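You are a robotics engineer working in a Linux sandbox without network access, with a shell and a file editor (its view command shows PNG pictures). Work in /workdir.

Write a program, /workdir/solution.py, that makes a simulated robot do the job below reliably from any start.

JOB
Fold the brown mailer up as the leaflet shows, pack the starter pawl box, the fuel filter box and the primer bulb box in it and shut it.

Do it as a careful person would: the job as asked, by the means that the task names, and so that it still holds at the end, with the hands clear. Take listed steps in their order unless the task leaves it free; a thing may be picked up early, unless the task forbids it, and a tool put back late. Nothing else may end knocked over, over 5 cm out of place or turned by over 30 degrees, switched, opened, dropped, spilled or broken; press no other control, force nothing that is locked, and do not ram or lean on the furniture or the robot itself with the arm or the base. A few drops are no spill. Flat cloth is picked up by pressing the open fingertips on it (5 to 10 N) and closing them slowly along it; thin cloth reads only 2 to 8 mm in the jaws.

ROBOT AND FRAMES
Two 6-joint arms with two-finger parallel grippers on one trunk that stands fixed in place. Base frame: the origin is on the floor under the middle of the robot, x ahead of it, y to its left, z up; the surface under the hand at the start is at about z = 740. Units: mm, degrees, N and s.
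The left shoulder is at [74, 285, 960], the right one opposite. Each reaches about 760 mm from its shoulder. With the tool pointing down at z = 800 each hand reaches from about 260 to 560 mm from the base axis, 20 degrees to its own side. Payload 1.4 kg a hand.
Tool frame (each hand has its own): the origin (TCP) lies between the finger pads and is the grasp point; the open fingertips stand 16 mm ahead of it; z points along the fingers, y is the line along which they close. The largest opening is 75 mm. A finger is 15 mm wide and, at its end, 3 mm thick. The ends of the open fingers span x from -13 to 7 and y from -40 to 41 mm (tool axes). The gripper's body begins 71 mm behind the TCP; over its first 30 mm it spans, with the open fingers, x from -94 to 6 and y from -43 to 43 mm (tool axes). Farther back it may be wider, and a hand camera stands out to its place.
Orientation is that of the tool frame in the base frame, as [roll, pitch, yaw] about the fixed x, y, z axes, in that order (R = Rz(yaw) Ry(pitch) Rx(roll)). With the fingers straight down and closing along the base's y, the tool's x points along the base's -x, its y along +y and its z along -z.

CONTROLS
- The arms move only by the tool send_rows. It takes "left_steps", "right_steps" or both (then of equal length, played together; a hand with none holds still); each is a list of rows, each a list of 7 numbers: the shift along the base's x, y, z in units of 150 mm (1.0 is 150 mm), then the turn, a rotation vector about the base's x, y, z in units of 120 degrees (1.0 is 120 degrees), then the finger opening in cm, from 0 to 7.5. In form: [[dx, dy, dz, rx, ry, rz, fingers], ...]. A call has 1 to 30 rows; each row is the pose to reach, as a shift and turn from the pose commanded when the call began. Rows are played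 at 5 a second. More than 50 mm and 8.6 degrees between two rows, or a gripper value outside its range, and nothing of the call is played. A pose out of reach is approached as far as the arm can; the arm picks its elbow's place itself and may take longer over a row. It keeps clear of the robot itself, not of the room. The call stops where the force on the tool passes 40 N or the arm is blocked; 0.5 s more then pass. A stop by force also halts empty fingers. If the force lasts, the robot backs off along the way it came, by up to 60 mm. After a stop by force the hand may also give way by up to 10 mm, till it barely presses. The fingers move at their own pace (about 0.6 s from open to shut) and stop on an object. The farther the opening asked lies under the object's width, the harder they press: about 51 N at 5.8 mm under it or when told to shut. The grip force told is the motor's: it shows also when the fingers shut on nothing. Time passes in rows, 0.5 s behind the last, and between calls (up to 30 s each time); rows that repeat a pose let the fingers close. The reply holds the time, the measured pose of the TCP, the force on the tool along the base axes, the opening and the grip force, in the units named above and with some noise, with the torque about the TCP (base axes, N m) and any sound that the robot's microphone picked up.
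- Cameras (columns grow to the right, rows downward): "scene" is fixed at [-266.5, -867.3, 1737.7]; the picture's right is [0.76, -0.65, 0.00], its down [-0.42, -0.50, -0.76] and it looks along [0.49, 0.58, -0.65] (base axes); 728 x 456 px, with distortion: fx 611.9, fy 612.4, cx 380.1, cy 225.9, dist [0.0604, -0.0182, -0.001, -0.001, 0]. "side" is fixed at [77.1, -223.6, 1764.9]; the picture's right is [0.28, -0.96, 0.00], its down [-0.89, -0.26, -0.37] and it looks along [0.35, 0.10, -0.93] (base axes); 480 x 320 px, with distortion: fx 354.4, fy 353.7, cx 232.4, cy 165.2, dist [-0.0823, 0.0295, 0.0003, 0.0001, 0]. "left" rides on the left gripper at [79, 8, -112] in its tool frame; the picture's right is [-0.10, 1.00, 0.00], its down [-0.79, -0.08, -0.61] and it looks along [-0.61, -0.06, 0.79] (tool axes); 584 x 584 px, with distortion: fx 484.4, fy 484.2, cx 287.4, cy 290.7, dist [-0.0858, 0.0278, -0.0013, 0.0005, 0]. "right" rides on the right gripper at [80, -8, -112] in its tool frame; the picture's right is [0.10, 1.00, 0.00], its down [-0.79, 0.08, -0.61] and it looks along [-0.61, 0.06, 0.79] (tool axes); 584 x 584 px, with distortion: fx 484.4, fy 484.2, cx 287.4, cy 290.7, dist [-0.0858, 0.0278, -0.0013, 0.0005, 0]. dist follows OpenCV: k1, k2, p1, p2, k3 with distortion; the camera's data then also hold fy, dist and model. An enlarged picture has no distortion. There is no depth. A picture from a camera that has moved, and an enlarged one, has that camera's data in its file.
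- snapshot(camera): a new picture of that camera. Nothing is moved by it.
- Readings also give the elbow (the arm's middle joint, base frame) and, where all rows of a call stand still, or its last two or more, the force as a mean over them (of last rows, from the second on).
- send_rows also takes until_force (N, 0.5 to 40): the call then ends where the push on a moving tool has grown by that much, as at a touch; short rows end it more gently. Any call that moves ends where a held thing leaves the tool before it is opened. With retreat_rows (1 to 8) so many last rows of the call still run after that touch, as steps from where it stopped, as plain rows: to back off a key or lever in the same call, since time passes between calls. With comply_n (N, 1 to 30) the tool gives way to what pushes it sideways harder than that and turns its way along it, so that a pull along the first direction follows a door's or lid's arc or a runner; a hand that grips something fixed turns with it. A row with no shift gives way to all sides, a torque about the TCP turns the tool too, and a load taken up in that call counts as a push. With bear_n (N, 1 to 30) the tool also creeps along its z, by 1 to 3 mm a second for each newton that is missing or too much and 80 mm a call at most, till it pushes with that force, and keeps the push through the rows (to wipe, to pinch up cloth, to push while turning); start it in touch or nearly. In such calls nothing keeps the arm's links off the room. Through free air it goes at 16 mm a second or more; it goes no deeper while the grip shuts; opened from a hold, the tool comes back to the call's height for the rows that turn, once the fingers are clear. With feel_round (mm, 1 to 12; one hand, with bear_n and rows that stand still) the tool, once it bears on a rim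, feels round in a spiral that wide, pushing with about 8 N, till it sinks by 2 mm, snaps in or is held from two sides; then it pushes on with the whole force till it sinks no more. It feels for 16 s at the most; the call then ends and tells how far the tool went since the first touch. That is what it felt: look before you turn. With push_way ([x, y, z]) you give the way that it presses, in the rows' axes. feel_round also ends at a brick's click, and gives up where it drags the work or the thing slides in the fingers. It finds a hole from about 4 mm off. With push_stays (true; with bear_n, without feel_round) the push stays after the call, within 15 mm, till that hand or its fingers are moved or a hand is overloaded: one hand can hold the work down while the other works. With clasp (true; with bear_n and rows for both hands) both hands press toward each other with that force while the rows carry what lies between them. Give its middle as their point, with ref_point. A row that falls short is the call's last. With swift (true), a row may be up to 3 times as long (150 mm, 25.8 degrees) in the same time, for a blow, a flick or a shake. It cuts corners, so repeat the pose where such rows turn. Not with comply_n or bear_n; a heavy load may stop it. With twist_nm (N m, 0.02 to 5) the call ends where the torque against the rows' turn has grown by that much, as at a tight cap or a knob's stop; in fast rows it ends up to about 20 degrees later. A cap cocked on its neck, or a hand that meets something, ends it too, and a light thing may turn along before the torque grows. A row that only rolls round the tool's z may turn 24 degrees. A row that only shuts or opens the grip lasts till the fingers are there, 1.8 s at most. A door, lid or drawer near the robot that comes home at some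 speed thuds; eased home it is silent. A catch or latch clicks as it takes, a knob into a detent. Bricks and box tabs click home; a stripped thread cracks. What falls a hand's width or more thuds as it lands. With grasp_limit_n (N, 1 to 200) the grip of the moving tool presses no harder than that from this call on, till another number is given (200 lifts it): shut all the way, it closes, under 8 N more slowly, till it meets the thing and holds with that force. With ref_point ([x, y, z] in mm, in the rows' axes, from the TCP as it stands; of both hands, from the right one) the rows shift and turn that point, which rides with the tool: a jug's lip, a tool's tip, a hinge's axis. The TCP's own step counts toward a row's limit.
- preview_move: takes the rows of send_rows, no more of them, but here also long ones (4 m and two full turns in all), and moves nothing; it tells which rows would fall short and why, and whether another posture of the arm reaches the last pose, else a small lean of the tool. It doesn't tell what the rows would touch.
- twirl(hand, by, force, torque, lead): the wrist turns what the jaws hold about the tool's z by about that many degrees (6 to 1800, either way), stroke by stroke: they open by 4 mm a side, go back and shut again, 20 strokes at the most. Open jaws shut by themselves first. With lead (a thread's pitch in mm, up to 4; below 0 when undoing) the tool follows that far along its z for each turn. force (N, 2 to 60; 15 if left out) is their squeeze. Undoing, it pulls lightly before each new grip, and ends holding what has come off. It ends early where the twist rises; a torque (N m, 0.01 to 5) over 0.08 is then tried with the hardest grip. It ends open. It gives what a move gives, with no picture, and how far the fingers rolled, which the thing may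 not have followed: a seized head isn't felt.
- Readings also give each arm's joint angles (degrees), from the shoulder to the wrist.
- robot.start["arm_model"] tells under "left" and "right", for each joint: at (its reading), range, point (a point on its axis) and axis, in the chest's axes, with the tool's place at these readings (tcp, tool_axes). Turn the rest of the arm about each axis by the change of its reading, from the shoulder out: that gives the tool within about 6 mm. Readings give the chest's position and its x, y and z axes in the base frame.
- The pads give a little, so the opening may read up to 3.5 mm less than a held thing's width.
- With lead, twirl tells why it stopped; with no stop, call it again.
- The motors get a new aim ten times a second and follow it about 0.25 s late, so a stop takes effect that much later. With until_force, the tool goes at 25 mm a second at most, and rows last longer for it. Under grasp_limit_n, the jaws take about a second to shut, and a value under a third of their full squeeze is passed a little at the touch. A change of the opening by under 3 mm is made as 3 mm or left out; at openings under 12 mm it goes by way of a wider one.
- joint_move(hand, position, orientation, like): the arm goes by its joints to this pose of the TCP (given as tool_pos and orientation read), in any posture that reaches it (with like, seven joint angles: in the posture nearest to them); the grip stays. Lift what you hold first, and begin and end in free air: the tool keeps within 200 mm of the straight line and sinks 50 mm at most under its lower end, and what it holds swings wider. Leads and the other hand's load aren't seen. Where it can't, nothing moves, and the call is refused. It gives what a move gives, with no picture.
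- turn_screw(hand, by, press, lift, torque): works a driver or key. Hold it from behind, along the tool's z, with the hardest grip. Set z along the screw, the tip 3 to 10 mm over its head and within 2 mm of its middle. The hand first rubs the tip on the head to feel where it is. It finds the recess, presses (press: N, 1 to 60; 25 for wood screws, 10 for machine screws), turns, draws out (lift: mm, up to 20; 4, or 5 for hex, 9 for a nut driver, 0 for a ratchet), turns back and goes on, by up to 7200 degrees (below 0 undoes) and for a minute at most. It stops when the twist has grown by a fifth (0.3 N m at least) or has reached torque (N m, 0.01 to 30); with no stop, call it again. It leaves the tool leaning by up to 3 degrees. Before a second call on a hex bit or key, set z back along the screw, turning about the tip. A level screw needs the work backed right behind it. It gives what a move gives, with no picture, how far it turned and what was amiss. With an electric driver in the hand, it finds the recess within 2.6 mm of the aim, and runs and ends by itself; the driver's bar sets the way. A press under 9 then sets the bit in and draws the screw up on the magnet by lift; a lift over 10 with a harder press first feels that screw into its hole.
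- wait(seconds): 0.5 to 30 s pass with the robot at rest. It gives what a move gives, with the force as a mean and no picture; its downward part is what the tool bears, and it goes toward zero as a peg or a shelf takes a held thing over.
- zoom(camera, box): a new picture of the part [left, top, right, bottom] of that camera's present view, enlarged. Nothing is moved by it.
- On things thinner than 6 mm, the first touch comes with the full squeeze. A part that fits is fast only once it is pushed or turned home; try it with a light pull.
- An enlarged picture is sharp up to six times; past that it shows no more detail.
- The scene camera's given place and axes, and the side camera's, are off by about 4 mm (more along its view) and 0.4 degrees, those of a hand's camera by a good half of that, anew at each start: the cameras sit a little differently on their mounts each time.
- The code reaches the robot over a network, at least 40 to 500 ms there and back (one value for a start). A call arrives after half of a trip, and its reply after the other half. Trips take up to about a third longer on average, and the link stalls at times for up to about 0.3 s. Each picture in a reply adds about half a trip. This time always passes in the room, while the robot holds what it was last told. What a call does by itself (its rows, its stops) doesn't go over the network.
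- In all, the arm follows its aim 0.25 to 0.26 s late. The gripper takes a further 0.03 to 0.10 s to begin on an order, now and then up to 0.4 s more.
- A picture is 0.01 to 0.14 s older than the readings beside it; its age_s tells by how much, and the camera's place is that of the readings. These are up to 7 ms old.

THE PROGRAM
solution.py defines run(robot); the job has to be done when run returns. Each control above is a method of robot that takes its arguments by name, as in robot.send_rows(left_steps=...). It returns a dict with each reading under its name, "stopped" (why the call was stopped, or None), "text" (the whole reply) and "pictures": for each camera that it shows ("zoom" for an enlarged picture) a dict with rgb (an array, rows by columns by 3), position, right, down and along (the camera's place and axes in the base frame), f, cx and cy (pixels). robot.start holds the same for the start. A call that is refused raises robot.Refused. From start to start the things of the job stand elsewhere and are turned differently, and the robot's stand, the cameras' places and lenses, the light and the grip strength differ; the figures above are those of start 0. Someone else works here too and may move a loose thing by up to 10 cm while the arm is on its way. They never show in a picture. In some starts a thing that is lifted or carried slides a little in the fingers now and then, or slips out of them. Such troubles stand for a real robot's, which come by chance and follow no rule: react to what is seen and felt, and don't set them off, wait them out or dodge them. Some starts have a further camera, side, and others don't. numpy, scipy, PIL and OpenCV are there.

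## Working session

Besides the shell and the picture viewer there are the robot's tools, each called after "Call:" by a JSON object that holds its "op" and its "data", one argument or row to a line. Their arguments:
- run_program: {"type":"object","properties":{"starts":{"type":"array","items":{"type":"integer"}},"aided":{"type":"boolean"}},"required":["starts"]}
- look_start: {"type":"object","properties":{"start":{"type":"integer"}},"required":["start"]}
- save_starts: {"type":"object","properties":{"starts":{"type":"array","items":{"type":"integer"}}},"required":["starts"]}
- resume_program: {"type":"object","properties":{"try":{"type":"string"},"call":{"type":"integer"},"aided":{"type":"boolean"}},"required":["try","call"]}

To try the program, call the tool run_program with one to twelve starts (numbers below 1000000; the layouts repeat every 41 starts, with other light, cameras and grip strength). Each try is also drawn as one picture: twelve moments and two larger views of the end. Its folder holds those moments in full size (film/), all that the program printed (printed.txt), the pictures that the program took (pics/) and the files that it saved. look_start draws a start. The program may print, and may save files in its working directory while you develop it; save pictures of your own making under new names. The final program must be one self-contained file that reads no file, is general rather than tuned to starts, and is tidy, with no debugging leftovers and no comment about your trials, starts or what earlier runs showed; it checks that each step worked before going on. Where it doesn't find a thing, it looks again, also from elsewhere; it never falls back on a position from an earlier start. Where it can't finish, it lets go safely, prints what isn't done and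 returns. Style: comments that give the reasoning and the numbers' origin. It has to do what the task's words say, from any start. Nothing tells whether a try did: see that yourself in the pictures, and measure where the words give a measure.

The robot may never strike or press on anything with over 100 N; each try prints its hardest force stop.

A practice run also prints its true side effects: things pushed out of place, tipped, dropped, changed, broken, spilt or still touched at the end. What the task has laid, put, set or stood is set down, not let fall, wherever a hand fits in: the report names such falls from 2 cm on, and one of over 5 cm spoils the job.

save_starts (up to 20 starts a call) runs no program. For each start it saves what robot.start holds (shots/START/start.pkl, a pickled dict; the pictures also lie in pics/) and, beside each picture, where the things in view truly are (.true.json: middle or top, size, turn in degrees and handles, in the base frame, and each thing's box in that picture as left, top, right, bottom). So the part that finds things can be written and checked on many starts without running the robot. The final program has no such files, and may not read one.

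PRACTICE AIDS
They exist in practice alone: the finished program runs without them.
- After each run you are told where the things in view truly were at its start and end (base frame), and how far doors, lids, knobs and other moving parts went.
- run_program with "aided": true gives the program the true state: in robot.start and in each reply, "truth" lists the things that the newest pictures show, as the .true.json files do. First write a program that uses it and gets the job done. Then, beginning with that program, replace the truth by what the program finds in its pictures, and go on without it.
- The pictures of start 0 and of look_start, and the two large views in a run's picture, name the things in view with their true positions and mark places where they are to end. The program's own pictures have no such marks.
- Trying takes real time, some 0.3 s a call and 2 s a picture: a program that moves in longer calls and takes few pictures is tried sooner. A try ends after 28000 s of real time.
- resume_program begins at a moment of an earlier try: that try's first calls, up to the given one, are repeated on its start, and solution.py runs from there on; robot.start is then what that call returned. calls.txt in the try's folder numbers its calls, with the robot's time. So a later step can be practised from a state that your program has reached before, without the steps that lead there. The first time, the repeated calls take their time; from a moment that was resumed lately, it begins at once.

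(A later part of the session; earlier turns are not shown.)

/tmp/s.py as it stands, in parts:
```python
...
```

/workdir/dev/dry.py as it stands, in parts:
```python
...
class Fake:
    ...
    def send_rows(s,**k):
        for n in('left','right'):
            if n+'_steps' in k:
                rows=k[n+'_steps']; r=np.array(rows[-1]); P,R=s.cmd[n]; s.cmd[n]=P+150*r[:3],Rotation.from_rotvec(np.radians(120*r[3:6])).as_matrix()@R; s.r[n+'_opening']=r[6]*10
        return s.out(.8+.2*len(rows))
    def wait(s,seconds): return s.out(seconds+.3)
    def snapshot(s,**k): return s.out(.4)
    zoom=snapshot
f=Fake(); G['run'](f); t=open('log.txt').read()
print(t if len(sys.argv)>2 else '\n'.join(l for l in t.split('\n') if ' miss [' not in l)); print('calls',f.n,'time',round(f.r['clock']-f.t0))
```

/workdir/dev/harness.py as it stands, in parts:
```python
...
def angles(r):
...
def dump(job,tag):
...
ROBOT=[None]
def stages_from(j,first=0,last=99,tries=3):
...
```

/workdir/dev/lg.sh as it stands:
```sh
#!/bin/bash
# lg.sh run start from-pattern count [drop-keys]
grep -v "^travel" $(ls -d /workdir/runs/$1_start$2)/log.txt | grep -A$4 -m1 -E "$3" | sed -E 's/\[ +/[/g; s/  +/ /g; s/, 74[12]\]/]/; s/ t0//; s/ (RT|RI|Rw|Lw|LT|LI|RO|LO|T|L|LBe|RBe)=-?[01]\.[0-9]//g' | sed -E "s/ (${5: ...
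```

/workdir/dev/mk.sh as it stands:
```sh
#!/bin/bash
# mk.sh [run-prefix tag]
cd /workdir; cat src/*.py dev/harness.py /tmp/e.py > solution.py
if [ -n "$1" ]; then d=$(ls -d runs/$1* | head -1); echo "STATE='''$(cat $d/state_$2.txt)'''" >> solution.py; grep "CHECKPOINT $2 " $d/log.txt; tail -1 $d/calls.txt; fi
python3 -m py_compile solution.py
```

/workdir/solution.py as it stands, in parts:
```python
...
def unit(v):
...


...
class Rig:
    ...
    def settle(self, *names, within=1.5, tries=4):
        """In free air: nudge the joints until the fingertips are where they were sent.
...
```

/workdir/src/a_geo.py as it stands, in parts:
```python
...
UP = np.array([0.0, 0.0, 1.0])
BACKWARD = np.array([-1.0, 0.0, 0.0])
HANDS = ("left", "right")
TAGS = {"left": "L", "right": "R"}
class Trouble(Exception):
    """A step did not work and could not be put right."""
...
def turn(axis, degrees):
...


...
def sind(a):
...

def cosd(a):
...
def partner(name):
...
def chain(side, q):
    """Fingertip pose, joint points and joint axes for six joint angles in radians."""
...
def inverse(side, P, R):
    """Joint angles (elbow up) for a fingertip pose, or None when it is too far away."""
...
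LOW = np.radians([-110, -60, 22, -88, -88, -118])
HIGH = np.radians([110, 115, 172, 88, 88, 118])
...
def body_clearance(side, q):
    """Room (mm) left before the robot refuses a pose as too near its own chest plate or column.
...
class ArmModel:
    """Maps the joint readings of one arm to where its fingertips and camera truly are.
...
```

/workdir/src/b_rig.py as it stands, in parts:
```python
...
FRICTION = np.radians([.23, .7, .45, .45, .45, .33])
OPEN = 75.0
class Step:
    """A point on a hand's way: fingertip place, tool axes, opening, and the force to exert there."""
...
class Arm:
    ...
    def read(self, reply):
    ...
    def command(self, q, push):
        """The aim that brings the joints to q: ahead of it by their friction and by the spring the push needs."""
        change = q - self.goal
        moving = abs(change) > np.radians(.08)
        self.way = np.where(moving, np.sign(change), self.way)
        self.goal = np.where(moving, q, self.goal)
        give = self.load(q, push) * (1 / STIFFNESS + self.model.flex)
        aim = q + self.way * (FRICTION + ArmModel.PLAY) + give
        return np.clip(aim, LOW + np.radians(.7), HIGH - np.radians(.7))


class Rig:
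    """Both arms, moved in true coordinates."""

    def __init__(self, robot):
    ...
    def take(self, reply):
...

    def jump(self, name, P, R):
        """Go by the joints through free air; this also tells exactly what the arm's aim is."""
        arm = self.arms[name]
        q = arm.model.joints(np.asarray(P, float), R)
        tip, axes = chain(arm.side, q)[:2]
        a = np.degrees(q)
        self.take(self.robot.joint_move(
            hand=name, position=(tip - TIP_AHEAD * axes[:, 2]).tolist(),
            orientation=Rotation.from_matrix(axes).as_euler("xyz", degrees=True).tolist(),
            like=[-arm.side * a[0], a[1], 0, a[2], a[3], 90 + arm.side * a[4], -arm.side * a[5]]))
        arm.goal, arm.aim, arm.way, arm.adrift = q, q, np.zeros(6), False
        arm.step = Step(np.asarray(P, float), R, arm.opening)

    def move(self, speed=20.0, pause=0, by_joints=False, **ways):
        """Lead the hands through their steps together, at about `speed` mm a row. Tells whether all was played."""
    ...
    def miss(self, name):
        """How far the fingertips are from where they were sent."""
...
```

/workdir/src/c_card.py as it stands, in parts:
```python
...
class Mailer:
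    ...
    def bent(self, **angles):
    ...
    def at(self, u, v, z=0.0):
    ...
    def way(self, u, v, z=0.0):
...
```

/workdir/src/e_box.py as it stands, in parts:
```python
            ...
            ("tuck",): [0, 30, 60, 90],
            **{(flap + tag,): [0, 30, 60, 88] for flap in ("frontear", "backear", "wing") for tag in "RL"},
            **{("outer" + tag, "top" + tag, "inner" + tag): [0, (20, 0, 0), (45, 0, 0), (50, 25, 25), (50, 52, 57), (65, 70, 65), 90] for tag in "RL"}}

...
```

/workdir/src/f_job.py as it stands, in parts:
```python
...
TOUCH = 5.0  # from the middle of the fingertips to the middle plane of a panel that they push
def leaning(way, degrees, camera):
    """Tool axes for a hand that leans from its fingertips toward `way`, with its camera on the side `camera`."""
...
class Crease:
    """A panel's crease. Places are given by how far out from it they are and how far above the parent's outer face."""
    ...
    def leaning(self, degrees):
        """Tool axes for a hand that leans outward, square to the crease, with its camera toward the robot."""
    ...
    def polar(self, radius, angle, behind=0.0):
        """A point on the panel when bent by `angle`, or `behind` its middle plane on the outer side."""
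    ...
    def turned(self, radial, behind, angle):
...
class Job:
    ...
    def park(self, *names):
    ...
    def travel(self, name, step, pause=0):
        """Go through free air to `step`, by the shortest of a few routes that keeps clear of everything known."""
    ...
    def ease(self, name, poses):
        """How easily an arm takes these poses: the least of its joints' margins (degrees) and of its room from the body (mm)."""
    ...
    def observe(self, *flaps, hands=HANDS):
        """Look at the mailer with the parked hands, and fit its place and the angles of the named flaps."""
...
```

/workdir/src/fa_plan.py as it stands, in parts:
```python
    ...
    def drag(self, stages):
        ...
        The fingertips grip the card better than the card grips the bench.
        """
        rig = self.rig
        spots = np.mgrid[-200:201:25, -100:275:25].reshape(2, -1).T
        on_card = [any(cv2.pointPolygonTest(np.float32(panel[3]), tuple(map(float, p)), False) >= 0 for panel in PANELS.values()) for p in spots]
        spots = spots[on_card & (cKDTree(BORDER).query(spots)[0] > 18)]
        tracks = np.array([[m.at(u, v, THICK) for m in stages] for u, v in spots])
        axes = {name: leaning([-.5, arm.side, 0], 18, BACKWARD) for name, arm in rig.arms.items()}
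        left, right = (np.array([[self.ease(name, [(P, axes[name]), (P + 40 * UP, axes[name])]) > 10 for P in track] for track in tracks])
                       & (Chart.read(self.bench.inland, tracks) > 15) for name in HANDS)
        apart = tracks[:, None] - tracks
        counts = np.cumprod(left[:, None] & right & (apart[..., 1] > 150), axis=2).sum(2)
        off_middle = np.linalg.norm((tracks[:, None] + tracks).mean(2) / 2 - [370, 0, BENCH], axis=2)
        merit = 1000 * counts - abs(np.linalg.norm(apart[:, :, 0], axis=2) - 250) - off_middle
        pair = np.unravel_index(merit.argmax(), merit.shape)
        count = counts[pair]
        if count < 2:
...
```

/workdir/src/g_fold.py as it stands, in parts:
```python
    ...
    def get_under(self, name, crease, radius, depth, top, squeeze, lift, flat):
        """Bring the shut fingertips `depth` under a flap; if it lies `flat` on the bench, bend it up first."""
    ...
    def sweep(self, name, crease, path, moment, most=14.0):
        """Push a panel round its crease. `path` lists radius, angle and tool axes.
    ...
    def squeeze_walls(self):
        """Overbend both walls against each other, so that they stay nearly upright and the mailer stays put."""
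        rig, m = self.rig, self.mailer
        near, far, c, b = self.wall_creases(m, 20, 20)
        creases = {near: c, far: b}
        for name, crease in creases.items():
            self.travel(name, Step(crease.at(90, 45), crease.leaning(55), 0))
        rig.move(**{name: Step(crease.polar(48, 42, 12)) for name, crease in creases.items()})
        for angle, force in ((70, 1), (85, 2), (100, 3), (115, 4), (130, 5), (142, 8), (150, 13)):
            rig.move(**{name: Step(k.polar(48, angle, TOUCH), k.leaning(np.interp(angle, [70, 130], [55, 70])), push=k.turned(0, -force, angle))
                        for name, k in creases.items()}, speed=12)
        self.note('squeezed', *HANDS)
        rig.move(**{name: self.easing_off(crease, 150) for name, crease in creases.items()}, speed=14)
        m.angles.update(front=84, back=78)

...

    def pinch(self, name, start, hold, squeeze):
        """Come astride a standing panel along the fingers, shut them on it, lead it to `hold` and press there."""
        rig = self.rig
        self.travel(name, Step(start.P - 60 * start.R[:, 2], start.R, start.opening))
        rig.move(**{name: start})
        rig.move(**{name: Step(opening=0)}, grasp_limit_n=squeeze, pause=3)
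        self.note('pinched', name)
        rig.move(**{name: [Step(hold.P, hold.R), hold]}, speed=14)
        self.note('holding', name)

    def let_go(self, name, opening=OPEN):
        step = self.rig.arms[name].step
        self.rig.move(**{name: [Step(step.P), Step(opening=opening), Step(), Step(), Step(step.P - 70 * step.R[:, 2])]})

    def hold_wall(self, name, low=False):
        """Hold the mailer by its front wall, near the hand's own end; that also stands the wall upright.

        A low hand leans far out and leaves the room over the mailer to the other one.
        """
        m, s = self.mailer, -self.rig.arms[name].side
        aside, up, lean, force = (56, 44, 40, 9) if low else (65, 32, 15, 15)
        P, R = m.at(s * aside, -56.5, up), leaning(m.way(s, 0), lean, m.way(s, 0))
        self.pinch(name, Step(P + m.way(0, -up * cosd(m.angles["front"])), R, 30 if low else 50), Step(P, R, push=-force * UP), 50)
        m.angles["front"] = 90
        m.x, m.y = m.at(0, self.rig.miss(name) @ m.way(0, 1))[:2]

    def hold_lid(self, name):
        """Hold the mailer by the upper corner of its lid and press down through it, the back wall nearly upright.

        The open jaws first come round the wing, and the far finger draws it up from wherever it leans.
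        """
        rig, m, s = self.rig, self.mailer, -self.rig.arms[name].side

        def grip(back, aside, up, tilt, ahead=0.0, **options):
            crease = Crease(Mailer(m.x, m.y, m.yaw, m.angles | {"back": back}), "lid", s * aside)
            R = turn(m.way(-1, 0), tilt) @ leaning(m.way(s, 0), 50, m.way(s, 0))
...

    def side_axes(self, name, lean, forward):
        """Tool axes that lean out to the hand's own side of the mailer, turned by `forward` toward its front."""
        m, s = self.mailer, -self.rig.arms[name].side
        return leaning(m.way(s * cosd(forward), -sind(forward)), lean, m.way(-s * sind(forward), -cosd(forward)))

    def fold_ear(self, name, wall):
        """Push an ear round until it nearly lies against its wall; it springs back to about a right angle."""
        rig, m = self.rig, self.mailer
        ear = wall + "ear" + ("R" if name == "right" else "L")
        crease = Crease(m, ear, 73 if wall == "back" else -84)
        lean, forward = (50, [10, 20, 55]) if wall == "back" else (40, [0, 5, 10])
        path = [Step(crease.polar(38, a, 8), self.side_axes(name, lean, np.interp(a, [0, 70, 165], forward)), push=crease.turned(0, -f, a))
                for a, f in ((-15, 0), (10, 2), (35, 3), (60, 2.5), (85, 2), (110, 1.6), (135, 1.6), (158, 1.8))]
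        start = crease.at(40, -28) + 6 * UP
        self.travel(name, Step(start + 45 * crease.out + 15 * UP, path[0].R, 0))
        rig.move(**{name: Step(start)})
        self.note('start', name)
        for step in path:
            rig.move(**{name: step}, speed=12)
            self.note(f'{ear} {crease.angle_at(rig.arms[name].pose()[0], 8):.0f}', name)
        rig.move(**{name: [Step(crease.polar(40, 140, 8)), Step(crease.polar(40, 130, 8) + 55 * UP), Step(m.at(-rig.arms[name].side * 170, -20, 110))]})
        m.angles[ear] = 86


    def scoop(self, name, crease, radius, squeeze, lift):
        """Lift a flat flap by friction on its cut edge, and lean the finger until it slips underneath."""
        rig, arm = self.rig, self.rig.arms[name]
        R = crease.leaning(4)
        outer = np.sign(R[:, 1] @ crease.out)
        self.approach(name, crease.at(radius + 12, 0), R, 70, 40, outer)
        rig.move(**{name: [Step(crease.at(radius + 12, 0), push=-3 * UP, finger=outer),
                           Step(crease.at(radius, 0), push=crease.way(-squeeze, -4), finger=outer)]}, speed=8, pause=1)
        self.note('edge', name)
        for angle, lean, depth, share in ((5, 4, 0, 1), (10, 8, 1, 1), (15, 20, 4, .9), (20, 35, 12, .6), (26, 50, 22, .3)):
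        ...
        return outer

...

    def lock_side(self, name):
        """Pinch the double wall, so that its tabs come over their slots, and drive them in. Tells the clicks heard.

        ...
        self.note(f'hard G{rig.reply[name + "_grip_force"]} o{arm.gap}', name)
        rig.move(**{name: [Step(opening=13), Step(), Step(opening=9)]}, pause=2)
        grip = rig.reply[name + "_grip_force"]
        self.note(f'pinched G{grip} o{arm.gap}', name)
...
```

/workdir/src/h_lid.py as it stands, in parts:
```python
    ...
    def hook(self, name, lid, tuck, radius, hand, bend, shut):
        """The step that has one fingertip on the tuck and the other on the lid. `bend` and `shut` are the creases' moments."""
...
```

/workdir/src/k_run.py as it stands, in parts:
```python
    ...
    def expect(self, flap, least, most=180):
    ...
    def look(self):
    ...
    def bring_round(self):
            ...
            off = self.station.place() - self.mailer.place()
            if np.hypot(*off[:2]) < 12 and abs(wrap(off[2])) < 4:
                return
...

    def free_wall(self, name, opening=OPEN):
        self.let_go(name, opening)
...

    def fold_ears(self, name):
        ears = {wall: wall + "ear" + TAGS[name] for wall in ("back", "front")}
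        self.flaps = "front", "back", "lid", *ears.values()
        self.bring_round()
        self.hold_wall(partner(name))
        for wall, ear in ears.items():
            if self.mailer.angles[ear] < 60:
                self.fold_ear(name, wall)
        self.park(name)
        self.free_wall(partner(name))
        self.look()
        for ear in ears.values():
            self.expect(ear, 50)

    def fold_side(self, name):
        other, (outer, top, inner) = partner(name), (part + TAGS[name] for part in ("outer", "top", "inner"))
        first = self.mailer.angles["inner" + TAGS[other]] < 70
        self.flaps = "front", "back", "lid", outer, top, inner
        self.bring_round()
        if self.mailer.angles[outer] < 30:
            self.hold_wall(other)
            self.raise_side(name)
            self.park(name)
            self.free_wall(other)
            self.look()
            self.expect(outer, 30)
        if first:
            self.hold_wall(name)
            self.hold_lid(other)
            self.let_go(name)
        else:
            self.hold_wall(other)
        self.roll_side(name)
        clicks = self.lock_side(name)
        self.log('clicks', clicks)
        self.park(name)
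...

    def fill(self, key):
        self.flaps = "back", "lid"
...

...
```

```bash
cd /workdir; python3 - <<'EOF'
import re
def sub(path, old, new, count=1):
    s=open(path).read(); assert old in s, (path, old[:60]); open(path,'w').write(s.replace(old,new,count))
def cut(path, start, end, new=''):
    s=open(path).read(); a=s.index(start); b=s.index(end,a) if end else len(s); open(path,'w').write(s[:a]+new+s[b:])

# rig: wait, body guard
sub('src/b_rig.py','''        aim = q + self.way * (FRICTION + ArmModel.PLAY) + give
        return np.clip(aim, LOW + np.radians(.7), HIGH - np.radians(.7))
''','''        aim = q + self.way * (FRICTION + ArmModel.PLAY) + give
        short = 4 - body_clearance(self.side, aim)
        if 0 < short < 40:
            P, R = chain(self.side, aim)[:2]
            aim = inverse(self.side, P - short * BACKWARD, R)
        return np.clip(aim, LOW + np.radians(.7), HIGH - np.radians(.7))
''')
sub('src/b_rig.py','''    def jump(self, name, P, R):''','''    def wait(self, seconds):
        self.take(self.robot.wait(seconds=seconds))

    def jump(self, name, P, R):''')

g='src/g_fold.py'
sub(g,'''        self.note('squeezed', *HANDS)
''','''        rig.wait(15)
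        self.note('squeezed', *HANDS)
''')
sub(g,"m.angles.update(front=84, back=78)","m.angles.update({wall + \"ear\" + tag: -12 for wall in (\"front\", \"back\") for tag in \"RL\"}, front=88, back=87)")
cut(g,'    def pinch(self, name, start, hold, squeeze):','    def let_go(')
cut(g,'    def hold_wall(self','    def side_axes(','''    def hold_wall(self, name, low=False):
        """Hold the mailer by its front wall, near the hand's own end; that also stands the wall upright.

        A low hand leans far out and leaves the room over the mailer to the other one.
        """
        rig, m, s = self.rig, self.mailer, -self.rig.arms[name].side
        aside, up, lean, force = (56, 44, 40, 9) if low else (65, 32, 15, 15)
        P, R = m.at(s * aside, -56.5, up), leaning(m.way(s, 0), lean, m.way(s, 0))
        astride = P + m.way(0, -up * cosd(m.angles["front"]))
        self.travel(name, Step(astride - 60 * R[:, 2], R, 30 if low else 44))
        rig.move(**{name: [Step(astride), Step(P)]})
        rig.move(**{name: Step(opening=0)}, grasp_limit_n=50, pause=3)
        self.note(f'pinched {rig.arms[name].gap}', name)
        if not .8 < rig.arms[name].gap < 5:
            raise Trouble("the front wall was not where it had been seen")
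        rig.move(**{name: Step(push=-force * UP)}, speed=14)
        self.note('holding', name)
        m.angles["front"] = 90
        m.x, m.y = m.at(0, rig.miss(name) @ m.way(0, 1))[:2]

''')
sub(g,"for a, f in ((-15, 0), (10, 2)","for a, f in ((-25, 0), (-5, 1), (15, 2)")
sub(g,"start = crease.at(40, -28) + 6 * UP","start = crease.at(38, -32) + 6 * UP")
cut(g,'''

    def scoop(''','    def lock_side(','''
    def stand_back(self, name):
        """Folding its ears has tipped the back wall. Push it upright from behind; its worn crease keeps it there."""
        rig, m, s = self.rig, self.mailer, -self.rig.arms[name].side
        crease, behind = Crease(m, "back", s * 83), m.at(s * 83, 100, 28)
        self.travel(name, Step(behind + m.way(s * 60, 0, 25), self.side_axes(name, 55, 0), 0))
        rig.move(**{name: [Step(behind), Step(crease.polar(38, 65, 8))]})
        self.note('behind', name)
        rig.move(**{name: Step(crease.polar(38, 89, 8), push=crease.turned(0, -1.5, 90))}, speed=10, pause=2)
        self.note('stood', name)
        rig.move(**{name: [Step(crease.polar(38, 60, 8)), Step(behind + m.way(s * 60, -10, 25))]})
        m.angles["back"] = 86

    def raise_side(self, name):
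        """Get under the side flap's end, then run in along it and hold the outer wall upright until its crease has set."""
        rig, m, tag = self.rig, self.mailer, TAGS[name]
        flaps = [part + tag for part in ("outer", "top", "inner")]
        gap = sind(np.cumsum([m.angles[flap] for flap in flaps])) @ [63, 7, 60]
        flat = m.bent(**dict.fromkeys(flaps, 0))
        self.get_under(name, Crease(flat, "top" + tag), 67.5, 25, 36, 8, 3.5, gap < 14)
        crease = Crease(flat, "outer" + tag)
        self.sweep(name, crease, [(r, a, crease.leaning(52)) for r, a in ((98, 8), (85, 20), (68, 38), (54, 58), (48, 76), (48, 90))], 150, 6)
        rig.wait(10)
        self.note('up', name)
        rig.move(**{name: [Step(crease.polar(48, 65, TOUCH)), Step(crease.polar(56, 35, TOUCH)), Step(crease.at(120, 40))]})
        m.angles.update(zip(flaps, (56, 22, 8)))
        self.note('back', name)

    def roll_side(self, name):
        """One finger leads the inner wall over the ears and down, while the other keeps the outer wall upright.

        The way in from the side suits a flap that is still straight as well as one that has sprung back to a hook.
        """
        rig, crease = self.rig, Crease(self.mailer, "outer" + TAGS[name], -24)

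        def axes(lean):
            return crease.leaning(lean) @ turn([0, 1, 0], -22)

        inner = -np.sign(axes(0)[:, 1] @ crease.out)
        self.travel(name, Step(crease.at(135, 62), axes(50), 30, finger=inner))
        for out, up, opening, force in ((95, 68, 45, 0), (55, 82, 65, .5), (5, 94, OPEN, 1.5), (-16, 101, OPEN, 2.5)):
            rig.move(**{name: Step(crease.at(out, up), opening=opening, push=-force * crease.out, finger=inner)})
            self.note(f'in {out}', name)
        for angle, lean, radius, force in ((130, 48, 40, 3), (150, 42, 40, 3), (180, 30, 40, 3), (205, 15, 40, 3), (230, 3, 40, 3), (255, 0, 38, 2)):
            tip = crease.polar(63, 90) + crease.turned(7, 0, min(180, angle)) + crease.turned(radius, 2, angle)
            opening = min(OPEN, (3 - (tip - crease.origin) @ crease.out) / cosd(lean)) if angle > 140 else OPEN
            rig.move(**{name: Step(tip, axes(lean), opening, crease.turned(0, -force, angle), inner)}, speed=12)
            self.note(f'roll {angle}', name)

''')
cut(g,'''        rig.move(**{name: [Step(opening=13), Step(), Step(opening=9)]}, pause=2)''','''        grip = rig.reply''','''        rig.wait(8)
        rig.move(**{name: Step(opening=0)}, grasp_limit_n=11, pause=3)
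''')
k='src/k_run.py'
cut(k,'    def free_wall(','    def fill(','''    def fold_ears(self, name):
        ears = {wall: wall + "ear" + TAGS[name] for wall in ("back", "front")}
        self.flaps = "front", "back", "lid", *ears.values()
        self.bring_round()
        self.hold_wall(partner(name))
        for wall, ear in ears.items():
            if self.mailer.angles[ear] < 60:
                self.fold_ear(name, wall)
        self.stand_back(name)
        self.park(name)
        self.let_go(partner(name), 40)
        self.look()
        for ear in ears.values():
            self.expect(ear, 50)

    def fold_side(self, name):
        other, (outer, top, inner) = partner(name), (part + TAGS[name] for part in ("outer", "top", "inner"))
        self.flaps = "front", "back", "lid", outer, top, inner
        self.bring_round()
        self.hold_wall(other)
        if self.mailer.angles[outer] < 36:
            self.raise_side(name)
            self.park(name)
            self.observe(outer, top, inner, hands=[name])
            self.expect(outer, 36)
        self.roll_side(name)
        clicks = self.lock_side(name)
        self.log('clicks', clicks)
        self.park(name)
        self.let_go(other, 40)
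        self.look()
        self.expect(outer, 80)
        self.mailer.angles.update({outer: 90, top: 90, inner: 90})

''')
sub(k,"np.hypot(*off[:2]) < 12 and","np.hypot(*off[:2]) < 16 and")
sub('src/fa_plan.py','self.ease(name, [(P, axes[name]), (P + 40 * UP, axes[name])]) > 10','self.ease(name, [(P + 15 * BACKWARD, axes[name]), (P + 40 * UP, axes[name])]) > 10')
sub('src/e_box.py','''    **{(flap + tag,): [0, 30, 60, 88] for flap''','''    **{(flap + tag,): [-12, 0, 30, 60, 88] for flap''')
sub('src/e_box.py','(45, 0, 0), (50, 25, 25), (50, 52, 57)','(0, 25, 10), (45, 0, 0), (55, 25, 10), (50, 52, 57)')
EOF
cat > /tmp/e.py <<'EOF'
def experiment(robot,j,g,m):
    ROBOT[0]=robot; robot.snapshot(camera='side')
    j.flaps="front","back","lid"
    j.squeeze_walls(); j.look(); dump(j,'s1')
    stages_from(j,2,11,2)
EOF
dev/mk.sh 083_start41 s1
```

```text
CHECKPOINT s1 clock 379.7 calls 202
334 607.4 s snapshot
```

```bash
cd /workdir; python3 - <<'EOF'
s=open('dev/dry.py').read()
s=s.replace("s.r[n+'_opening']=r[6]*10","s.r[n+'_opening']=max(2,r[6]*10)")
s=s.replace("f=Fake();","G['Job'].observe=lambda j,*a,**k: j.mailer.angles\nf=Fake();")
open('dev/dry.py','w').write(s)
EOF
sed -i 's/stages_from(j,2,11,2)/stages_from(j,2,5,2)/' /tmp/e.py; dev/mk.sh 083_start41 s1; time python3 dev/dry.py 083_start41 | cut -c1-150 | tail -50
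```

```text
CHECKPOINT s1 clock 379.7 calls 202
334 607.4 s snapshot
travel left 0.0 1 [228.3  40.6]
travel left 0.0 1 [ 45.7 170.2]
travel left 0.0 1 [170.2  40.9]
travel left 0.0 1 [ 47.1 160.4]
travel right 0.0 1 [160.4  43.4]
travel left -1.7 2 [153.1   4.1]
travel left 0.0 1 [75.4 35.8]
travel left 0.0 2 [67.1 47.1]
travel left 0.0 2 [ 17.4 154.3]
travel right 0.0 2 [ 34.7 154.2]
CHECKPOINT s2 clock 539.9999999999999 calls 81
STAGE 3 folding in the right ears clock 539.9999999999999
travel left 0.0 2 [154.3  42. ]
travel left 0.0 1 [ 48.2 161.9]
travel left 0.0 1 [161.9  33.4]
travel right -2.0 2 [152.7   3.4]
travel right 0.0 1 [75.4 35.8]
travel right 0.0 2 [67.6 45.8]
travel right 0.0 2 [ 17.3 152.7]
travel left 0.0 2 [ 29.1 152.8]
CHECKPOINT s3 clock 622.6000000000004 calls 131
STAGE 4 folding the right side wall clock 622.6000000000004
travel left 0.0 2 [152.8  42. ]
travel left 0.0 1 [ 48.2 161.9]
travel left 0.0 1 [161.9  33.4]
travel right 0.0 2 [152.7   8.3]
travel right 0.0 1 [10.1 10.4]
travel right 0.0 2 [10.1 17.8]
travel right 0.0 1 [  5.8 152.7]
travel right 0.0 1 [152.7  17.1]
clicks 0
travel right 0.0 1 [ 23.5 152.7]
travel left 0.0 2 [ 29.1 152.8]
CHECKPOINT s4 clock 761.4000000000012 calls 204
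STAGE 5 folding the left side wall clock 761.4000000000012
travel left 0.0 2 [152.8  42. ]
travel left 0.0 1 [ 48.2 161.9]
travel right 0.0 1 [161.9  25.6]
travel left 0.0 2 [152.9   8.2]
travel left 0.0 1 [ 9.9 10.2]
travel left 0.0 2 [ 9.9 17.9]
travel left 0.0 1 [  5.9 152.9]
travel left 0.0 1 [152.9  17.2]
clicks 0
travel left 0.0 1 [ 23.6 152.9]
travel right 0.0 2 [ 29.5 152.9]
CHECKPOINT s5 clock 900.4000000000021 calls 277
DONE 900.4000000000021

calls 277 time 521
real	0m8.463s
user	0m7.996s
sys	0m0.213s
```

```bash
cd /workdir; sed -i 's/stages_from(j,2,5,2)/stages_from(j,2,11,2)/' /tmp/e.py; dev/mk.sh 083_start41 s1
```

```text
CHECKPOINT s1 clock 379.7 calls 202
334 607.4 s snapshot
```

Call:
{"op": "resume_program", "data": {
  "try": "083_start41",
  "call": 202,
  "aided": true
}}

```text
start 41: the program ran to its end; ended at 781 s after 223 calls; force stops 0; side effects: none; picture: runs/085_start41/film.png
truly, at the start (base frame, mm): brown mailer middle [355.0, -188.0, 741.0], turned -112.0 degrees; starter pawl box middle [293.0, 105.0, 751.0], turned -110.0 degrees; brown mailer inside top [359.0, -190.0, 743.0], turned -112.0 degrees; fuel filter box middle [525.0, 61.0, 752.0], turned 7.0 degrees; primer bulb box middle [555.0, -469.0, 750.0], turned -143.0 degrees; brown mailer right outer wall middle [308.0, -309.0, 741.0], turned to -0.0 degrees (shut 90.0, open 0.0); brown mailer right front ear middle [231.0, -268.0, 741.0], turned to -0.0 degrees (shut 90.0, open 0.0); brown mailer right wall top middle [295.0, -342.0, 741.0], turned to 0.0 degrees (shut 90.0, open 0.0); brown mailer left front ear middle [319.0, -45.0, 741.0], turned to -0.0 degrees (shut 90.0, open 0.0); brown mailer right inner wall middle [282.0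, -374.0, 741.0], turned to 0.0 degrees (shut 90.0, open 0.0); brown mailer front wall middle [274.0, -156.0, 741.0], turned to 0.0 degrees (shut 90.0, open 0.0); brown mailer right back ear middle [392.0, -332.0, 741.0], turned to 0.0 degrees (shut 90.0, open 0.0); brown mailer back wall middle [437.0, -221.0, 741.0], turned to -0.0 degrees (shut 90.0, open 0.0); brown mailer left wall top middle [416.0, -35.0, 741.0], turned to 0.0 degrees (shut 90.0, open 0.0); brown mailer left outer wall middle [403.0, -68.0, 741.0], turned to -0.0 degrees (shut 90.0, open 0.0); brown mailer left inner wall middle [429.0, -3.0, 741.0], turned to 0.0 degrees (shut 90.0, open 0.0)
truly, at the end (base frame, mm): brown mailer middle [396.0, -2.0, 741.0], turned -90.0 degrees; starter pawl box middle [364.0, 368.0, 751.0], turned 12.0 degrees; brown mailer inside top [400.0, -2.0, 743.0], turned -90.0 degrees; fuel filter box middle [615.0, 238.0, 752.0], turned -46.0 degrees; primer bulb box middle [555.0, -469.0, 750.0], turned -143.0 degrees; brown mailer right lid wing middle [470.0, -112.0, 859.0], turned to 1.0 degrees (shut 90.0, open 0.0); brown mailer left lid wing middle [469.0, 109.0, 859.0], turned to 1.3 degrees (shut 90.0, open 0.0); brown mailer right inner wall middle [396.0, -112.0, 810.0], turned to 71.4 degrees (shut 90.0, open 0.0); brown mailer right wall top middle [396.0, -140.0, 794.0], turned to 33.2 degrees (shut 90.0, open 0.0); brown mailer tuck flap middle [483.0, -2.0, 940.0], turned to -1.3 degrees (shut 90.0, open 0.0); brown mailer right outer wall middle [396.0, -120.0, 766.0], turned to 51.1 degrees (shut 90.0, open 0.0); brown mailer left front ear middle [364.0, 94.0, 772.0], turned to 86.9 degrees (shut 90.0, open 0.0); brown mailer right front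 ear middle [364.0, -98.0, 772.0], turned to 86.2 degrees (shut 90.0, open 0.0); brown mailer left back ear middle [433.0, 100.0, 775.0], turned to 74.9 degrees (shut 90.0, open 0.0); brown mailer left inner wall middle [396.0, 197.0, 742.0], turned to -0.0 degrees (shut 90.0, open 0.0); brown mailer right back ear middle [433.0, -101.0, 775.0], turned to 80.2 degrees (shut 90.0, open 0.0)
truly, parts that move: brown mailer right outer wall turns from 90 (shut) to 0 (open) degrees: -0 at the start, -0.5 to 90.5 on the way, 51.1 at the end; brown mailer right front ear turns from 90 (shut) to 0 (open) degrees: -0 at the start, -30 to 165 on the way, 86.2 at the end; brown mailer right wall top turns from 90 (shut) to 0 (open) degrees: 0 at the start, -1.3 to 60.1 on the way, 33.2 at the end; brown mailer left front ear turns from 90 (shut) to 0 (open) degrees: -0 at the start, -30.3 to 170.3 on the way, 86.9 at the end; brown mailer right inner wall turns from 90 (shut) to 0 (open) degrees: 0 at the start, 0 to 130.3 on the way, 71.4 at the end; brown mailer front wall turns from 90 (shut) to 0 (open) degrees: 0 at the start, 0 to 149.1 on the way, 89.4 at the end; brown mailer right back ear turns from 90 (shut) to 0 (open) degrees: 0 at the start, -27.8 to 154.9 on the way, 80.2 at the end; brown mailer back wall turns from 90 (shut) to 0 (open) degrees: -0 at the start, -0 to 147.6 on the way, 81.8 at the end
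```

```bash
cd /workdir; dev/lg.sh 085 41 "^squeezed" 400 "" 200 | grep -E "^(squeezed|OBS|STAGE|While|pinched|stood|behind|backear. 1[4-9]|frontear. 1[4-9])" | sed -E 's/miss \[[^]]*\] //g; s/M\[[^]]*\] -?[0-9.]+//' | head -24
```

```text
squeezed l [-17.6 -19. 29.3] F[-1.3 8.4 -10.9] o0 r [-17.7 16.9 30.1] F[-0.9 -6.8 -10.6] o0  F=149.1 B=147.6 RFe=-30.0 RBe=-27.8 LFe=-30.3 LBe
OBS 18 [367. 27.5 -179.3] moved [0.7 2. -0.1] err [8. 0.5 -0.3] fit 0.022 cpu 0.6 front 92/89 back 86/87 lid 0/-1
STAGE 2 folding in the left ears clock 427.4
pinched ('left', -45, 1) 13/15 l [-46.6 -54.6 37.8] F[0. 0. 0.] o2  F=91.8 B=85.9 RFe=-14.2 LFe=-14.3 LBe=-12.7
OBS 29 [391.9 9.6 -103.4] moved [-2.3 2.1 -0.7] err [9.9 0.6 -0.4] fit 0.033 cpu 0.3 front 88/nan back 83/nan lid -2/-1 backearL -12/nan frontearL -14/-14
pinched ('left', -45, -1) 4/4 l [-45.7 -58.2 35.3] F[-0. 0. -0.1] o2  F=87.5 B=82.6 RFe=-14.2 LFe=-14.3 LBe=-12.7
OBS 39 [403.9 -1.3 -90.3] moved [-1.1 -1.3 -0.3] err [8.9 0.7 -0.3] fit 0.029 cpu 0.3 front 86/nan back 82/nan lid -1/-0 backearL -13/-13 frontearL -14/-14
pinched 2.1 r [69.3 -57.7 30.8] F[-0. 0. 0.7] o2  F=90.3 B=81.3 RFe=-14.2 RBe=-12.7 LFe=-14.3
backearL 163 l [-63.9 41.4 24.4] F[1.8 2. -1.9] o0  F=90.9 B=71.9 RFe=-14.2 LFe=-14.3 LBe=148.1
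frontearL 141 l [-73.2 -28.8 27.4] F[1.3 -0.3 -1.2] o0  F=91.0 B=71.9 RFe=-14.2 RBe=-12.7 LFe=140.5 LBe=75.1
frontearL 168 l [-62.9 -41.6 26.6] F[1.4 -0.3 -1.3] o0  F=91.0 B=71.9 RFe=-14.2 RBe=-12.7 LFe=170.3 LBe=75.1
behind l [-83.9 78.6 28.7] F[0.7 0.5 -0.4] o0  F=91.0 B=81.8 RFe=-14.2 LFe=87.0 LBe=75.1
stood l [-84. 62.7 36.4] F[0.7 -0.5 -0.5] o0  t1 F=92.4 B=92.5 RFe=-14.2 LFe=87.0 LBe=75.0
OBS 76 [401.9 -2.2 -90.3] moved [-1.7 -0.9 0. ] err [8.9 -0.2 -0.3] fit 0.030 cpu 0.5 front 89/nan back 88/nan lid -1/-0 backearL 85/75 frontearL 88/87
STAGE 3 folding in the right ears clock 529.6
pinched 2.1 l [-66. -56.1 31.1] F[0. -0. -0.] o2  F=89.6 B=87.1 RFe=-14.2 LFe=87.0 LBe=75.0
backearR 142 r [72. 29.1 22.7] F[-1.3 1.1 -0.7] o0  F=89.7 B=80.4 RFe=-14.2 RBe=132.9 LFe=87.0 LBe=75.0
backearR 166 r [61.7 40.6 23.9] F[-0.4 0.8 0.2] o0  F=89.7 B=72.3 RFe=-14.2 RBe=154.9 LFe=87.0 LBe=75.0
frontearR 143 r [73.5 -30.4 27.2] F[-1.2 -0.2 -1. ] o0  F=89.7 B=72.2 RFe=136.5 RBe=78.5 LFe=87.0 LBe=75.0
frontearR 170 r [61.9 -42.8 26.8] F[-1. -0.2 -0.9] o0  F=89.7 B=72.2 RFe=165.0 RBe=78.5 LFe=87.0 LBe=75.0
behind r [83.9 76.8 27.4] F[-0. 0.1 0.1] o0  F=89.6 B=81.1 RFe=84.0 RBe=78.5 LFe=87.0 LBe=75.0
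stood r [84.1 59.8 33.8] F[-0.4 -0.5 -0.3] o0  t1 F=90.6 B=92.4 RFe=84.0 RBe=78.5 LFe=87.0 LBe=75.0
OBS 113 [400.7 -1.4 -90.2] moved [-3.2 0.8 0. ] err [8.7 0.6 -0.2] fit 0.029 cpu 0.4 front 90/nan back 89/nan lid -2/-1 backearR 85/78 frontearR 88/84
STAGE 4 folding the right side wall clock 590.7
```

```bash
cd /workdir; dev/lg.sh 085 41 "^STAGE 4" 90 "LFe|LBe|L|Lw|Rw|T" 200 | sed -E 's/M\[[^]]*\] -?[0-9.]+//; s/miss \[[^]]*\] //' | cut -c1-150
```

```text
STAGE 4 folding the right side wall clock 590.7
pinched 2.1 l [-65.9 -57. 32.2] F[0.1 0. -0.3] o2  F=89.7 B=87.5 RFe=84.0 RBe=78.5
holding l [-64.9 -55. 33.8] F[0.2 0. -16.1] o2  F=89.8 B=87.5 RFe=84.0 RBe=78.5
edge r [194.4 0.1 4.4] F[-7.9 -0.2 -4.8] o71  F=89.9 B=87.5 RFe=84.0 RBe=78.5
crack 5 2 r68.7 r [194.6 0.4 5. ] F[-7.8 -0.4 1.5] o71  F=90.0 B=87.5 RFe=84.0 RBe=78.5
crack 10 12 r68.7 r [193.3 2.3 17.3] F[-8.2 -0.6 -0.2] o71  F=90.0 RO=3.2 RT=2.9 RI=2.6 RFe=84.0 RBe=78.5
crack 15 16 r68.5 r [192. 2.3 22.1] F[-8.3 -0.7 0.9] o71  F=90.0 RT=7.1 RI=6.9 RFe=84.0 RBe=78.5
crack 20 17 r68.1 r [191.4 2.1 23.5] F[-8.2 -0.8 1.9] o70  t1 F=90.7 RT=8.2 RI=8.1 RFe=84.0 RBe=78.5
crack 25 20 r68.7 r [190.9 1.6 27. ] F[-8.4 -0.8 1.8] o70  t2 F=92.4 RT=9.1 RI=8.9 RFe=84.0 RBe=78.5
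crack 30 22 r71.3 r [192.8 4.9 28.8] F[0. 0. 0.] o70  F=89.7 RFe=84.0 RBe=78.5
crack 35 23 r67.0 r [188.3 3.6 29.4] F[0. 0. 0.] o70  F=90.1 RFe=84.0 RBe=78.5
crack 40 44 r44.3 r [159.7 -0.8 36.5] F[-3.6 -0.4 0.1] o69  t3 F=92.5 RFe=84.0 RBe=78.5
edge r [186.2 -0.7 5.2] F[-6.1 -0.1 -4. ] o70  F=90.3 B=83.0 RFe=84.0 RBe=78.5
crack 5 5 r57.9 r [184. 0. 8.9] F[-5.4 -0.2 2.5] o70  F=90.4 B=82.9 RO=2.3 RFe=83.9 RBe=78.5
crack 10 12 r57.9 r [183.1 -0.1 16.2] F[-5.7 -0.2 2.4] o70  F=90.4 B=82.9 RO=2.7 RT=3.4 RI=3.1 RFe=83.9 RBe=78.5
crack 15 19 r58.2 r [181.6 0.1 23.2] F[-6. -0.2 1.1] o70  F=90.4 B=82.9 RO=2.8 RT=6.3 RI=6.0 RFe=83.9 RBe=78.5
crack 20 22 r58.1 r [180.4 0.5 26.4] F[-6.2 -0.2 0.7] o70  F=90.4 B=82.9 RO=2.8 RT=7.8 RI=7.5 RFe=83.9 RBe=78.5
crack 25 27 r58.0 r [178.3 0.6 30.8] F[-6.3 -0.2 -0. ] o70  F=90.5 RO=2.7 RT=10.1 RI=9.8 RFe=83.9 RBe=78.5
crack 30 31 r56.9 r [175.4 1.9 33.8] F[-6. -0.4 0.4] o70  F=90.6 RO=2.6 RT=11.7 RI=11.4 RFe=83.9 RBe=78.5
crack 35 35 r56.8 r [173.4 2.9 36.7] F[-5.9 -0.6 0.1] o70  F=90.8 RO=3.5 RT=12.1 RI=11.8 RFe=83.9 RBe=78.5
crack 40 39 r56.0 r [170.5 3.4 39.4] F[-5.7 -0.7 0.7] o70  t1 F=91.7 RO=4.3 RT=12.4 RI=12.0 RFe=83.9 RBe=78.5
down r [241. -1.8 3.1] F[-0.1 0.4 -1.2] o0  F=90.7 B=80.7
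under r [211.7 1.9 4.1] F[-6.7 -0.3 -3.3] o0  F=90.7 B=80.6 RFe=83.9
sweep 98 8 M150 lag 7.1 at 4 r [210.3 3.1 5. ] F[-6.8 -0. -2. ] o0  F=90.9 B=80.6 RFe=83.9
sweep 85 20 M254 lag 5.0 at 17 r [197.6 8.9 27. ] F[-9.2 0. -1.6] o0  F=91.4 B=80.6 RT=10.6 RI=11.5 RFe=83.9 RBe=78.5
sweep 68 38 M310 lag -31.4 at 62 r [137.3 -0.7 65.5] F[0. 0. 0.] o0  F=91.3 RI=27.7 RFe=83.9 RBe=78.4
sweep 54 58 M48 lag -7.4 at 66 r [125.2 -1.3 49. ] F[0.2 -0.1 -0.7] o0  F=91.3 RI=27.7 RFe=83.9 RBe=78.4
sweep 48 76 M0 lag -2.7 at 79 r [112.1 -0.8 47.1] F[0.2 -0. -0.6] o0  F=91.3 RI=27.7 RFe=83.9 RBe=78.4
sweep 48 90 M0 lag -2.8 at 93 r [100.5 -2.2 49.6] F[0.1 -0. -0.7] o0  F=91.3 RI=27.7 RFe=83.9 RBe=78.4
up r [100.4 -2.3 49.9] F[0.1 -0. -0.6] o0  F=91.3 RI=27.7 RFe=83.9 RBe=78.4
back r [215.6 -1. 42.1] F[1. -0.1 0.2] o0  F=91.3 B=80.4 RI=27.7 RFe=83.9
OBS 162 [401.8 13.4 -87.9] moved [-0.4 14.9 2.3] err [13.8 -2.6 -0.9] fit 0.066 cpu 0.3 outerR -10/nan topR 0/nan innerR 0/nan
While folding the right side wall: the outerR flap stands at -10 degrees.
OBS 168 [397.9 18.6 -86.8] moved [-4. 5.2 1.2] err [8.9 0.6 0.2] fit 0.027 cpu 0.4 front 90/nan back 82/nan lid -2/-1 outerR -3/nan topR 24/nan innerR
pinched ('left', -45, -1) 4/4 l [-47.3 -57. 34. ] F[0.1 -0. 0.2] o2  F=89.7 B=80.2 RFe=83.9 RBe=78.4
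carried l [-30.1 -47.3 39.5] F[0.1 -0. 0.1] o2  t3 F=86.9 B=80.2 RFe=83.9 RBe=78.4
OBS 178 [403.8 0.1 -89.8] moved [-1.2 0.1 0.2] err [8.8 1.1 0.2] fit 0.028 cpu 0.4 front 88/nan back 82/nan lid -2/nan outerR -4/nan topR 26/-1 innerR
pinched 2.1 l [-65.7 -55.6 33.3] F[-0. 0. 0.] o2  F=89.9 B=80.3 RFe=83.9 RBe=78.4
holding l [-64.5 -53.6 34.9] F[0.1 0. -14.9] o2  F=89.9 B=80.3 RFe=83.9 RBe=78.4
down r [245.4 -0.5 2.9] F[-1. 0.3 -1.2] o0  F=90.1 B=80.3 RI=27.6
under r [198.6 -3. 4.6] F[-0.3 0.1 0.2] o0  F=90.1 B=80.3 RI=29.7 RFe=83.9 RBe=78.4
sweep 98 8 M150 lag -2.8 at 10 r [194. -1.7 12.7] F[-0.3 0.2 0.4] o0  F=90.1 B=80.3 RO=3.5 RT=2.6 RI=33.2 RFe=83.9 RBe=78.4
sweep 85 20 M111 lag -0.4 at 20 r [180. -0.2 26.4] F[-1.3 0. -0.1] o0  F=90.2 RO=9.2 RT=5.4 RI=40.3 RFe=83.9 RBe=78.4
sweep 68 38 M106 lag -1.5 at 39 r [156.3 0.7 42.4] F[-2.5 -0.1 -0.4] o0  F=90.1 RO=36.9 RT=3.3 RI=29.3 RFe=85.3 RBe=78.4
sweep 54 58 M94 lag -11.6 at 68 r [129.1 0.3 63.3] F[-4.5 0.7 -3.5] o0  F=90.1 RO=65.0 RI=28.5 RFe=87.8 RBe=82.7
sweep 48 76 M6 lag -2.9 at 79 r [115.5 2.3 61.4] F[-3.6 0.7 -4.2] o0  F=90.1 RO=75.4 RI=28.3 RFe=88.5 RBe=85.7
sweep 48 90 M0 lag 0.2 at 90 r [103.5 4.6 60.2] F[-2.2 0.2 -2.6] o0  F=90.2 RO=86.9 RI=28.3 RFe=89.3 RBe=88.7
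up r [105.1 3.5 56.4] F[-1.8 0.2 -1.4] o0  F=90.2 RO=85.6 RI=28.3 RFe=89.2 RBe=88.4
back r [219. -1.7 41.3] F[0.3 -0.1 0.3] o0  F=90.2 B=79.0 RO=46.5 RI=28.3 RFe=86.4 RBe=78.5
OBS 196 [405. -1.3 -89.8] moved [-1.7 -1.4 -0. ] err [11. -0.3 0.2] fit 0.029 cpu 0.2 outerR 46/nan topR 37/nan innerR 63/nan
in 95 r [207.6 -25.6 50.7] F[-0.2 0.4 0. ] o45  F=90.3 B=79.0 RO=46.2 RI=28.3 RFe=86.4 RBe=78.5
in 55 r [172.9 -25.4 56.9] F[-0.5 0.4 -0.3] o65  F=90.3 B=79.0 RO=49.8 RI=28.5 RFe=86.8 RBe=78.5
in 5 r [124.5 -26.1 67.6] F[-0.1 0. -0.1] o74  F=90.3 RO=81.7 RT=2.3 RI=30.5 RFe=89.0 RBe=87.3
in -16 r [101.2 -28.7 73.6] F[-0.7 0.3 -0.3] o74  F=90.3 RO=90.2 RT=3.5 RI=33.5 RFe=89.7 RBe=89.8
roll 130 r [94.4 -29.3 69.3] F[-1.7 0.3 -1.4] o74  F=90.3 RO=90.4 RT=7.4 RI=44.4 RFe=90.0 RBe=90.0
roll 150 r [83. -28.9 64.6] F[-2. 0.4 -2.2] o58  F=90.3 RO=90.4 RT=13.8 RI=62.1 RFe=90.0 RBe=90.1
roll 180 r [80. -28. 46.2] F[-0.4 0.3 -2.6] o58  F=90.3 RO=90.4 RT=13.3 RI=96.2 RFe=89.9 RBe=90.0
roll 205 r [85.8 -28.4 37.6] F[0.8 -0.4 -1. ] o49  F=90.3 RO=88.7 RT=11.8 RI=122.3 RFe=89.4 RBe=89.2
roll 230 r [85.5 -26.2 34.4] F[1.8 -0.4 -0.5] o38  F=90.3 B=78.8 RO=90.4 RT=13.8 RI=130.3 RFe=90.0 RBe=89.9
roll 255 r [89.1 -25.4 32.7] F[0. 0. 0.] o22  F=90.3 B=79.1 RO=90.3 RT=37.2 RI=122.3 RFe=89.8 RBe=89.8
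low r [83.8 -21.2 17.5] F[-0. 0.1 -0.5] o32  F=90.3 B=79.2 RO=90.3 RT=31.1 RI=124.5 RFe=89.9 RBe=89.9
hard G51.3 o8.0 r [93.7 -20.5 17. ] F[-0.1 -0. -0.4] o8  F=90.4 B=79.6 RO=90.5 RT=55.6 RI=123.7 RFe=89.9 RBe=90.0
pinched G12.7 o8.8 r [94.6 -21.4 16.6] F[-0.1 -0.1 0.2] o9  F=90.4 B=81.0 RO=90.4 RT=58.9 RI=120.6 RFe=89.9 RBe=90.0
slid r [94.4 -20.7 8.6] F[0.1 -0.2 -18.7] o9  F=90.4 B=81.2 RO=90.4 RT=60.1 RI=119.4 RFe=90.0 RBe=90.0
released r [101. -21.7 6.2] F[-0.5 -0.2 0.5] o24  F=90.4 B=81.3 RO=90.4 RT=59.8 RI=119.3 RFe=90.0 RBe=90.0
above r [94.1 -10. 81.2] F[0. 0. 0.] o12  F=90.2 RO=54.1 RT=34.0 RI=74.5 RFe=87.0 RBe=80.5
pressed r [84.5 -4.2 74.3] F[0.1 1.3 -20.5] o0  F=89.8 RO=59.2 RT=33.0 RI=83.0 RFe=87.2 RBe=96.6
clicks 0
OBS 223 [405.8 -1.7 -89.8] moved [0.8 -0.4 0. ] err [9.8 0.3 0.2] fit 0.029 cpu 0.7 front 89/nan back 83/nan lid -2/nan outerR 52/51 topR 53/33 innerR
While folding the right side wall: the outerR flap stands at 52 degrees.
FAILED 4 folding the right side wall
```

```bash
cd /workdir; python3 - <<'EOF'
def sub(path, old, new, count=1):
    s=open(path).read(); assert old in s, (path, old[:60]); open(path,'w').write(s.replace(old,new,count))
def cut(path, start, end, new=''):
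    s=open(path).read(); a=s.index(start); b=s.index(end,a) if end else len(s); open(path,'w').write(s[:a]+new+s[b:])
g='src/g_fold.py'
cut(g,'    def raise_side(','''        for angle, lean, radius, force in ((130''','''    def roll_side(self, name):
        """One finger raises the side flap and leads it over the ears and down, while the other keeps the outer wall upright.

        A crease is soft once it has given way, and takes all further bending. Pushed square to the flap, they give in the
        right order, from the floor outward; so the flap is not lifted by its edge, but the holding hand tips the mailer up.
        """
        rig, m, tag, other = self.rig, self.mailer, TAGS[name], partner(name)
        crease = Crease(m, "outer" + tag, -24)

        def axes(lean):
            return crease.leaning(lean) @ turn([0, 1, 0], -22)

        inner = -np.sign(axes(0)[:, 1] @ crease.out)
        if m.angles["outer" + tag] < 34:
            holding = rig.arms[other].step
            self.travel(name, Step(crease.at(165, 45), axes(48), 0))
            rig.move(**{other: [Step(holding.P), Step(holding.P + m.way(0, 3, 32))], name: Step(crease.at(150, 8))}, speed=10)
            rig.settle(name)
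            self.note('tipped', name, other)
            rig.move(**{name: Step(crease.at(106, 9))}, speed=12)
            self.note('under', name)
            rig.move(**{other: [Step(holding.P), holding]}, speed=10)
            self.note('down', name, other)
            way_in = (104, 22, 0, 1.5), (96, 46, 12, 1.5), (80, 70, 40, 1.5)
        else:
            self.travel(name, Step(crease.at(135, 62), axes(48), 30, finger=inner))
            way_in = (95, 68, 45, 0),
        for out, up, opening, force in (*way_in, (52, 86, 65, 1), (5, 99, OPEN, 1.5), (-16, 104, OPEN, 2.5)):
            rig.move(**{name: Step(crease.at(out, up), opening=opening, push=force * unit(crease.way(-up, out)), finger=inner)})
            self.note(f'in {out}', name)
''')
k='src/k_run.py'
cut(k,'''        if self.mailer.angles[outer] < 36:''','''        self.roll_side(name)''')
EOF
cat > /tmp/e.py <<'EOF'
def experiment(robot,j,g,m):
    ROBOT[0]=robot; robot.snapshot(camera='side')
    stages_from(j,4,11,2)
EOF
dev/mk.sh 085_start41 s3; head -3 runs/085_start41/calls.txt; grep " 590.7" runs/085_start41/calls.txt; cp solution.py /tmp/s.py; sed -i 's/stages_from(j,4,11,2)/stages_from(j,4,5,2)/' solution.py;  python3 dev/dry.py 085_start41 | cut -c1-150 | tail -30; cp /tmp/s.py solution.py
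```

```text
CHECKPOINT s3 clock 590.7 calls 113
425 781.2 s snapshot
1 2.0 s joint_move
2 3.6 s joint_move
3 4.9 s send_rows
313 590.7 s send_rows
STAGE 4 folding the right side wall clock 590.7
travel left 0.0 1 [159.8  33. ]
travel right 0.0 1 [149.   12.7]
clicks 0
travel right 0.0 1 [ 23.2 149. ]
travel left 0.0 2 [ 24.7 152. ]
CHECKPOINT s4 clock 660.6000000000004 calls 38
STAGE 5 folding the left side wall clock 660.6000000000004
travel left 0.0 2 [152.  42.]
travel left 0.0 1 [ 48.2 159.8]
travel right 0.0 1 [159.8  25.6]
travel left 0.0 1 [151.5  11.1]
clicks 0
travel left 0.0 1 [ 23.8 151.5]
travel right 0.0 2 [ 25.  151.5]
CHECKPOINT s5 clock 750.3000000000008 calls 89
DONE 750.3000000000008

calls 89 time 160
```

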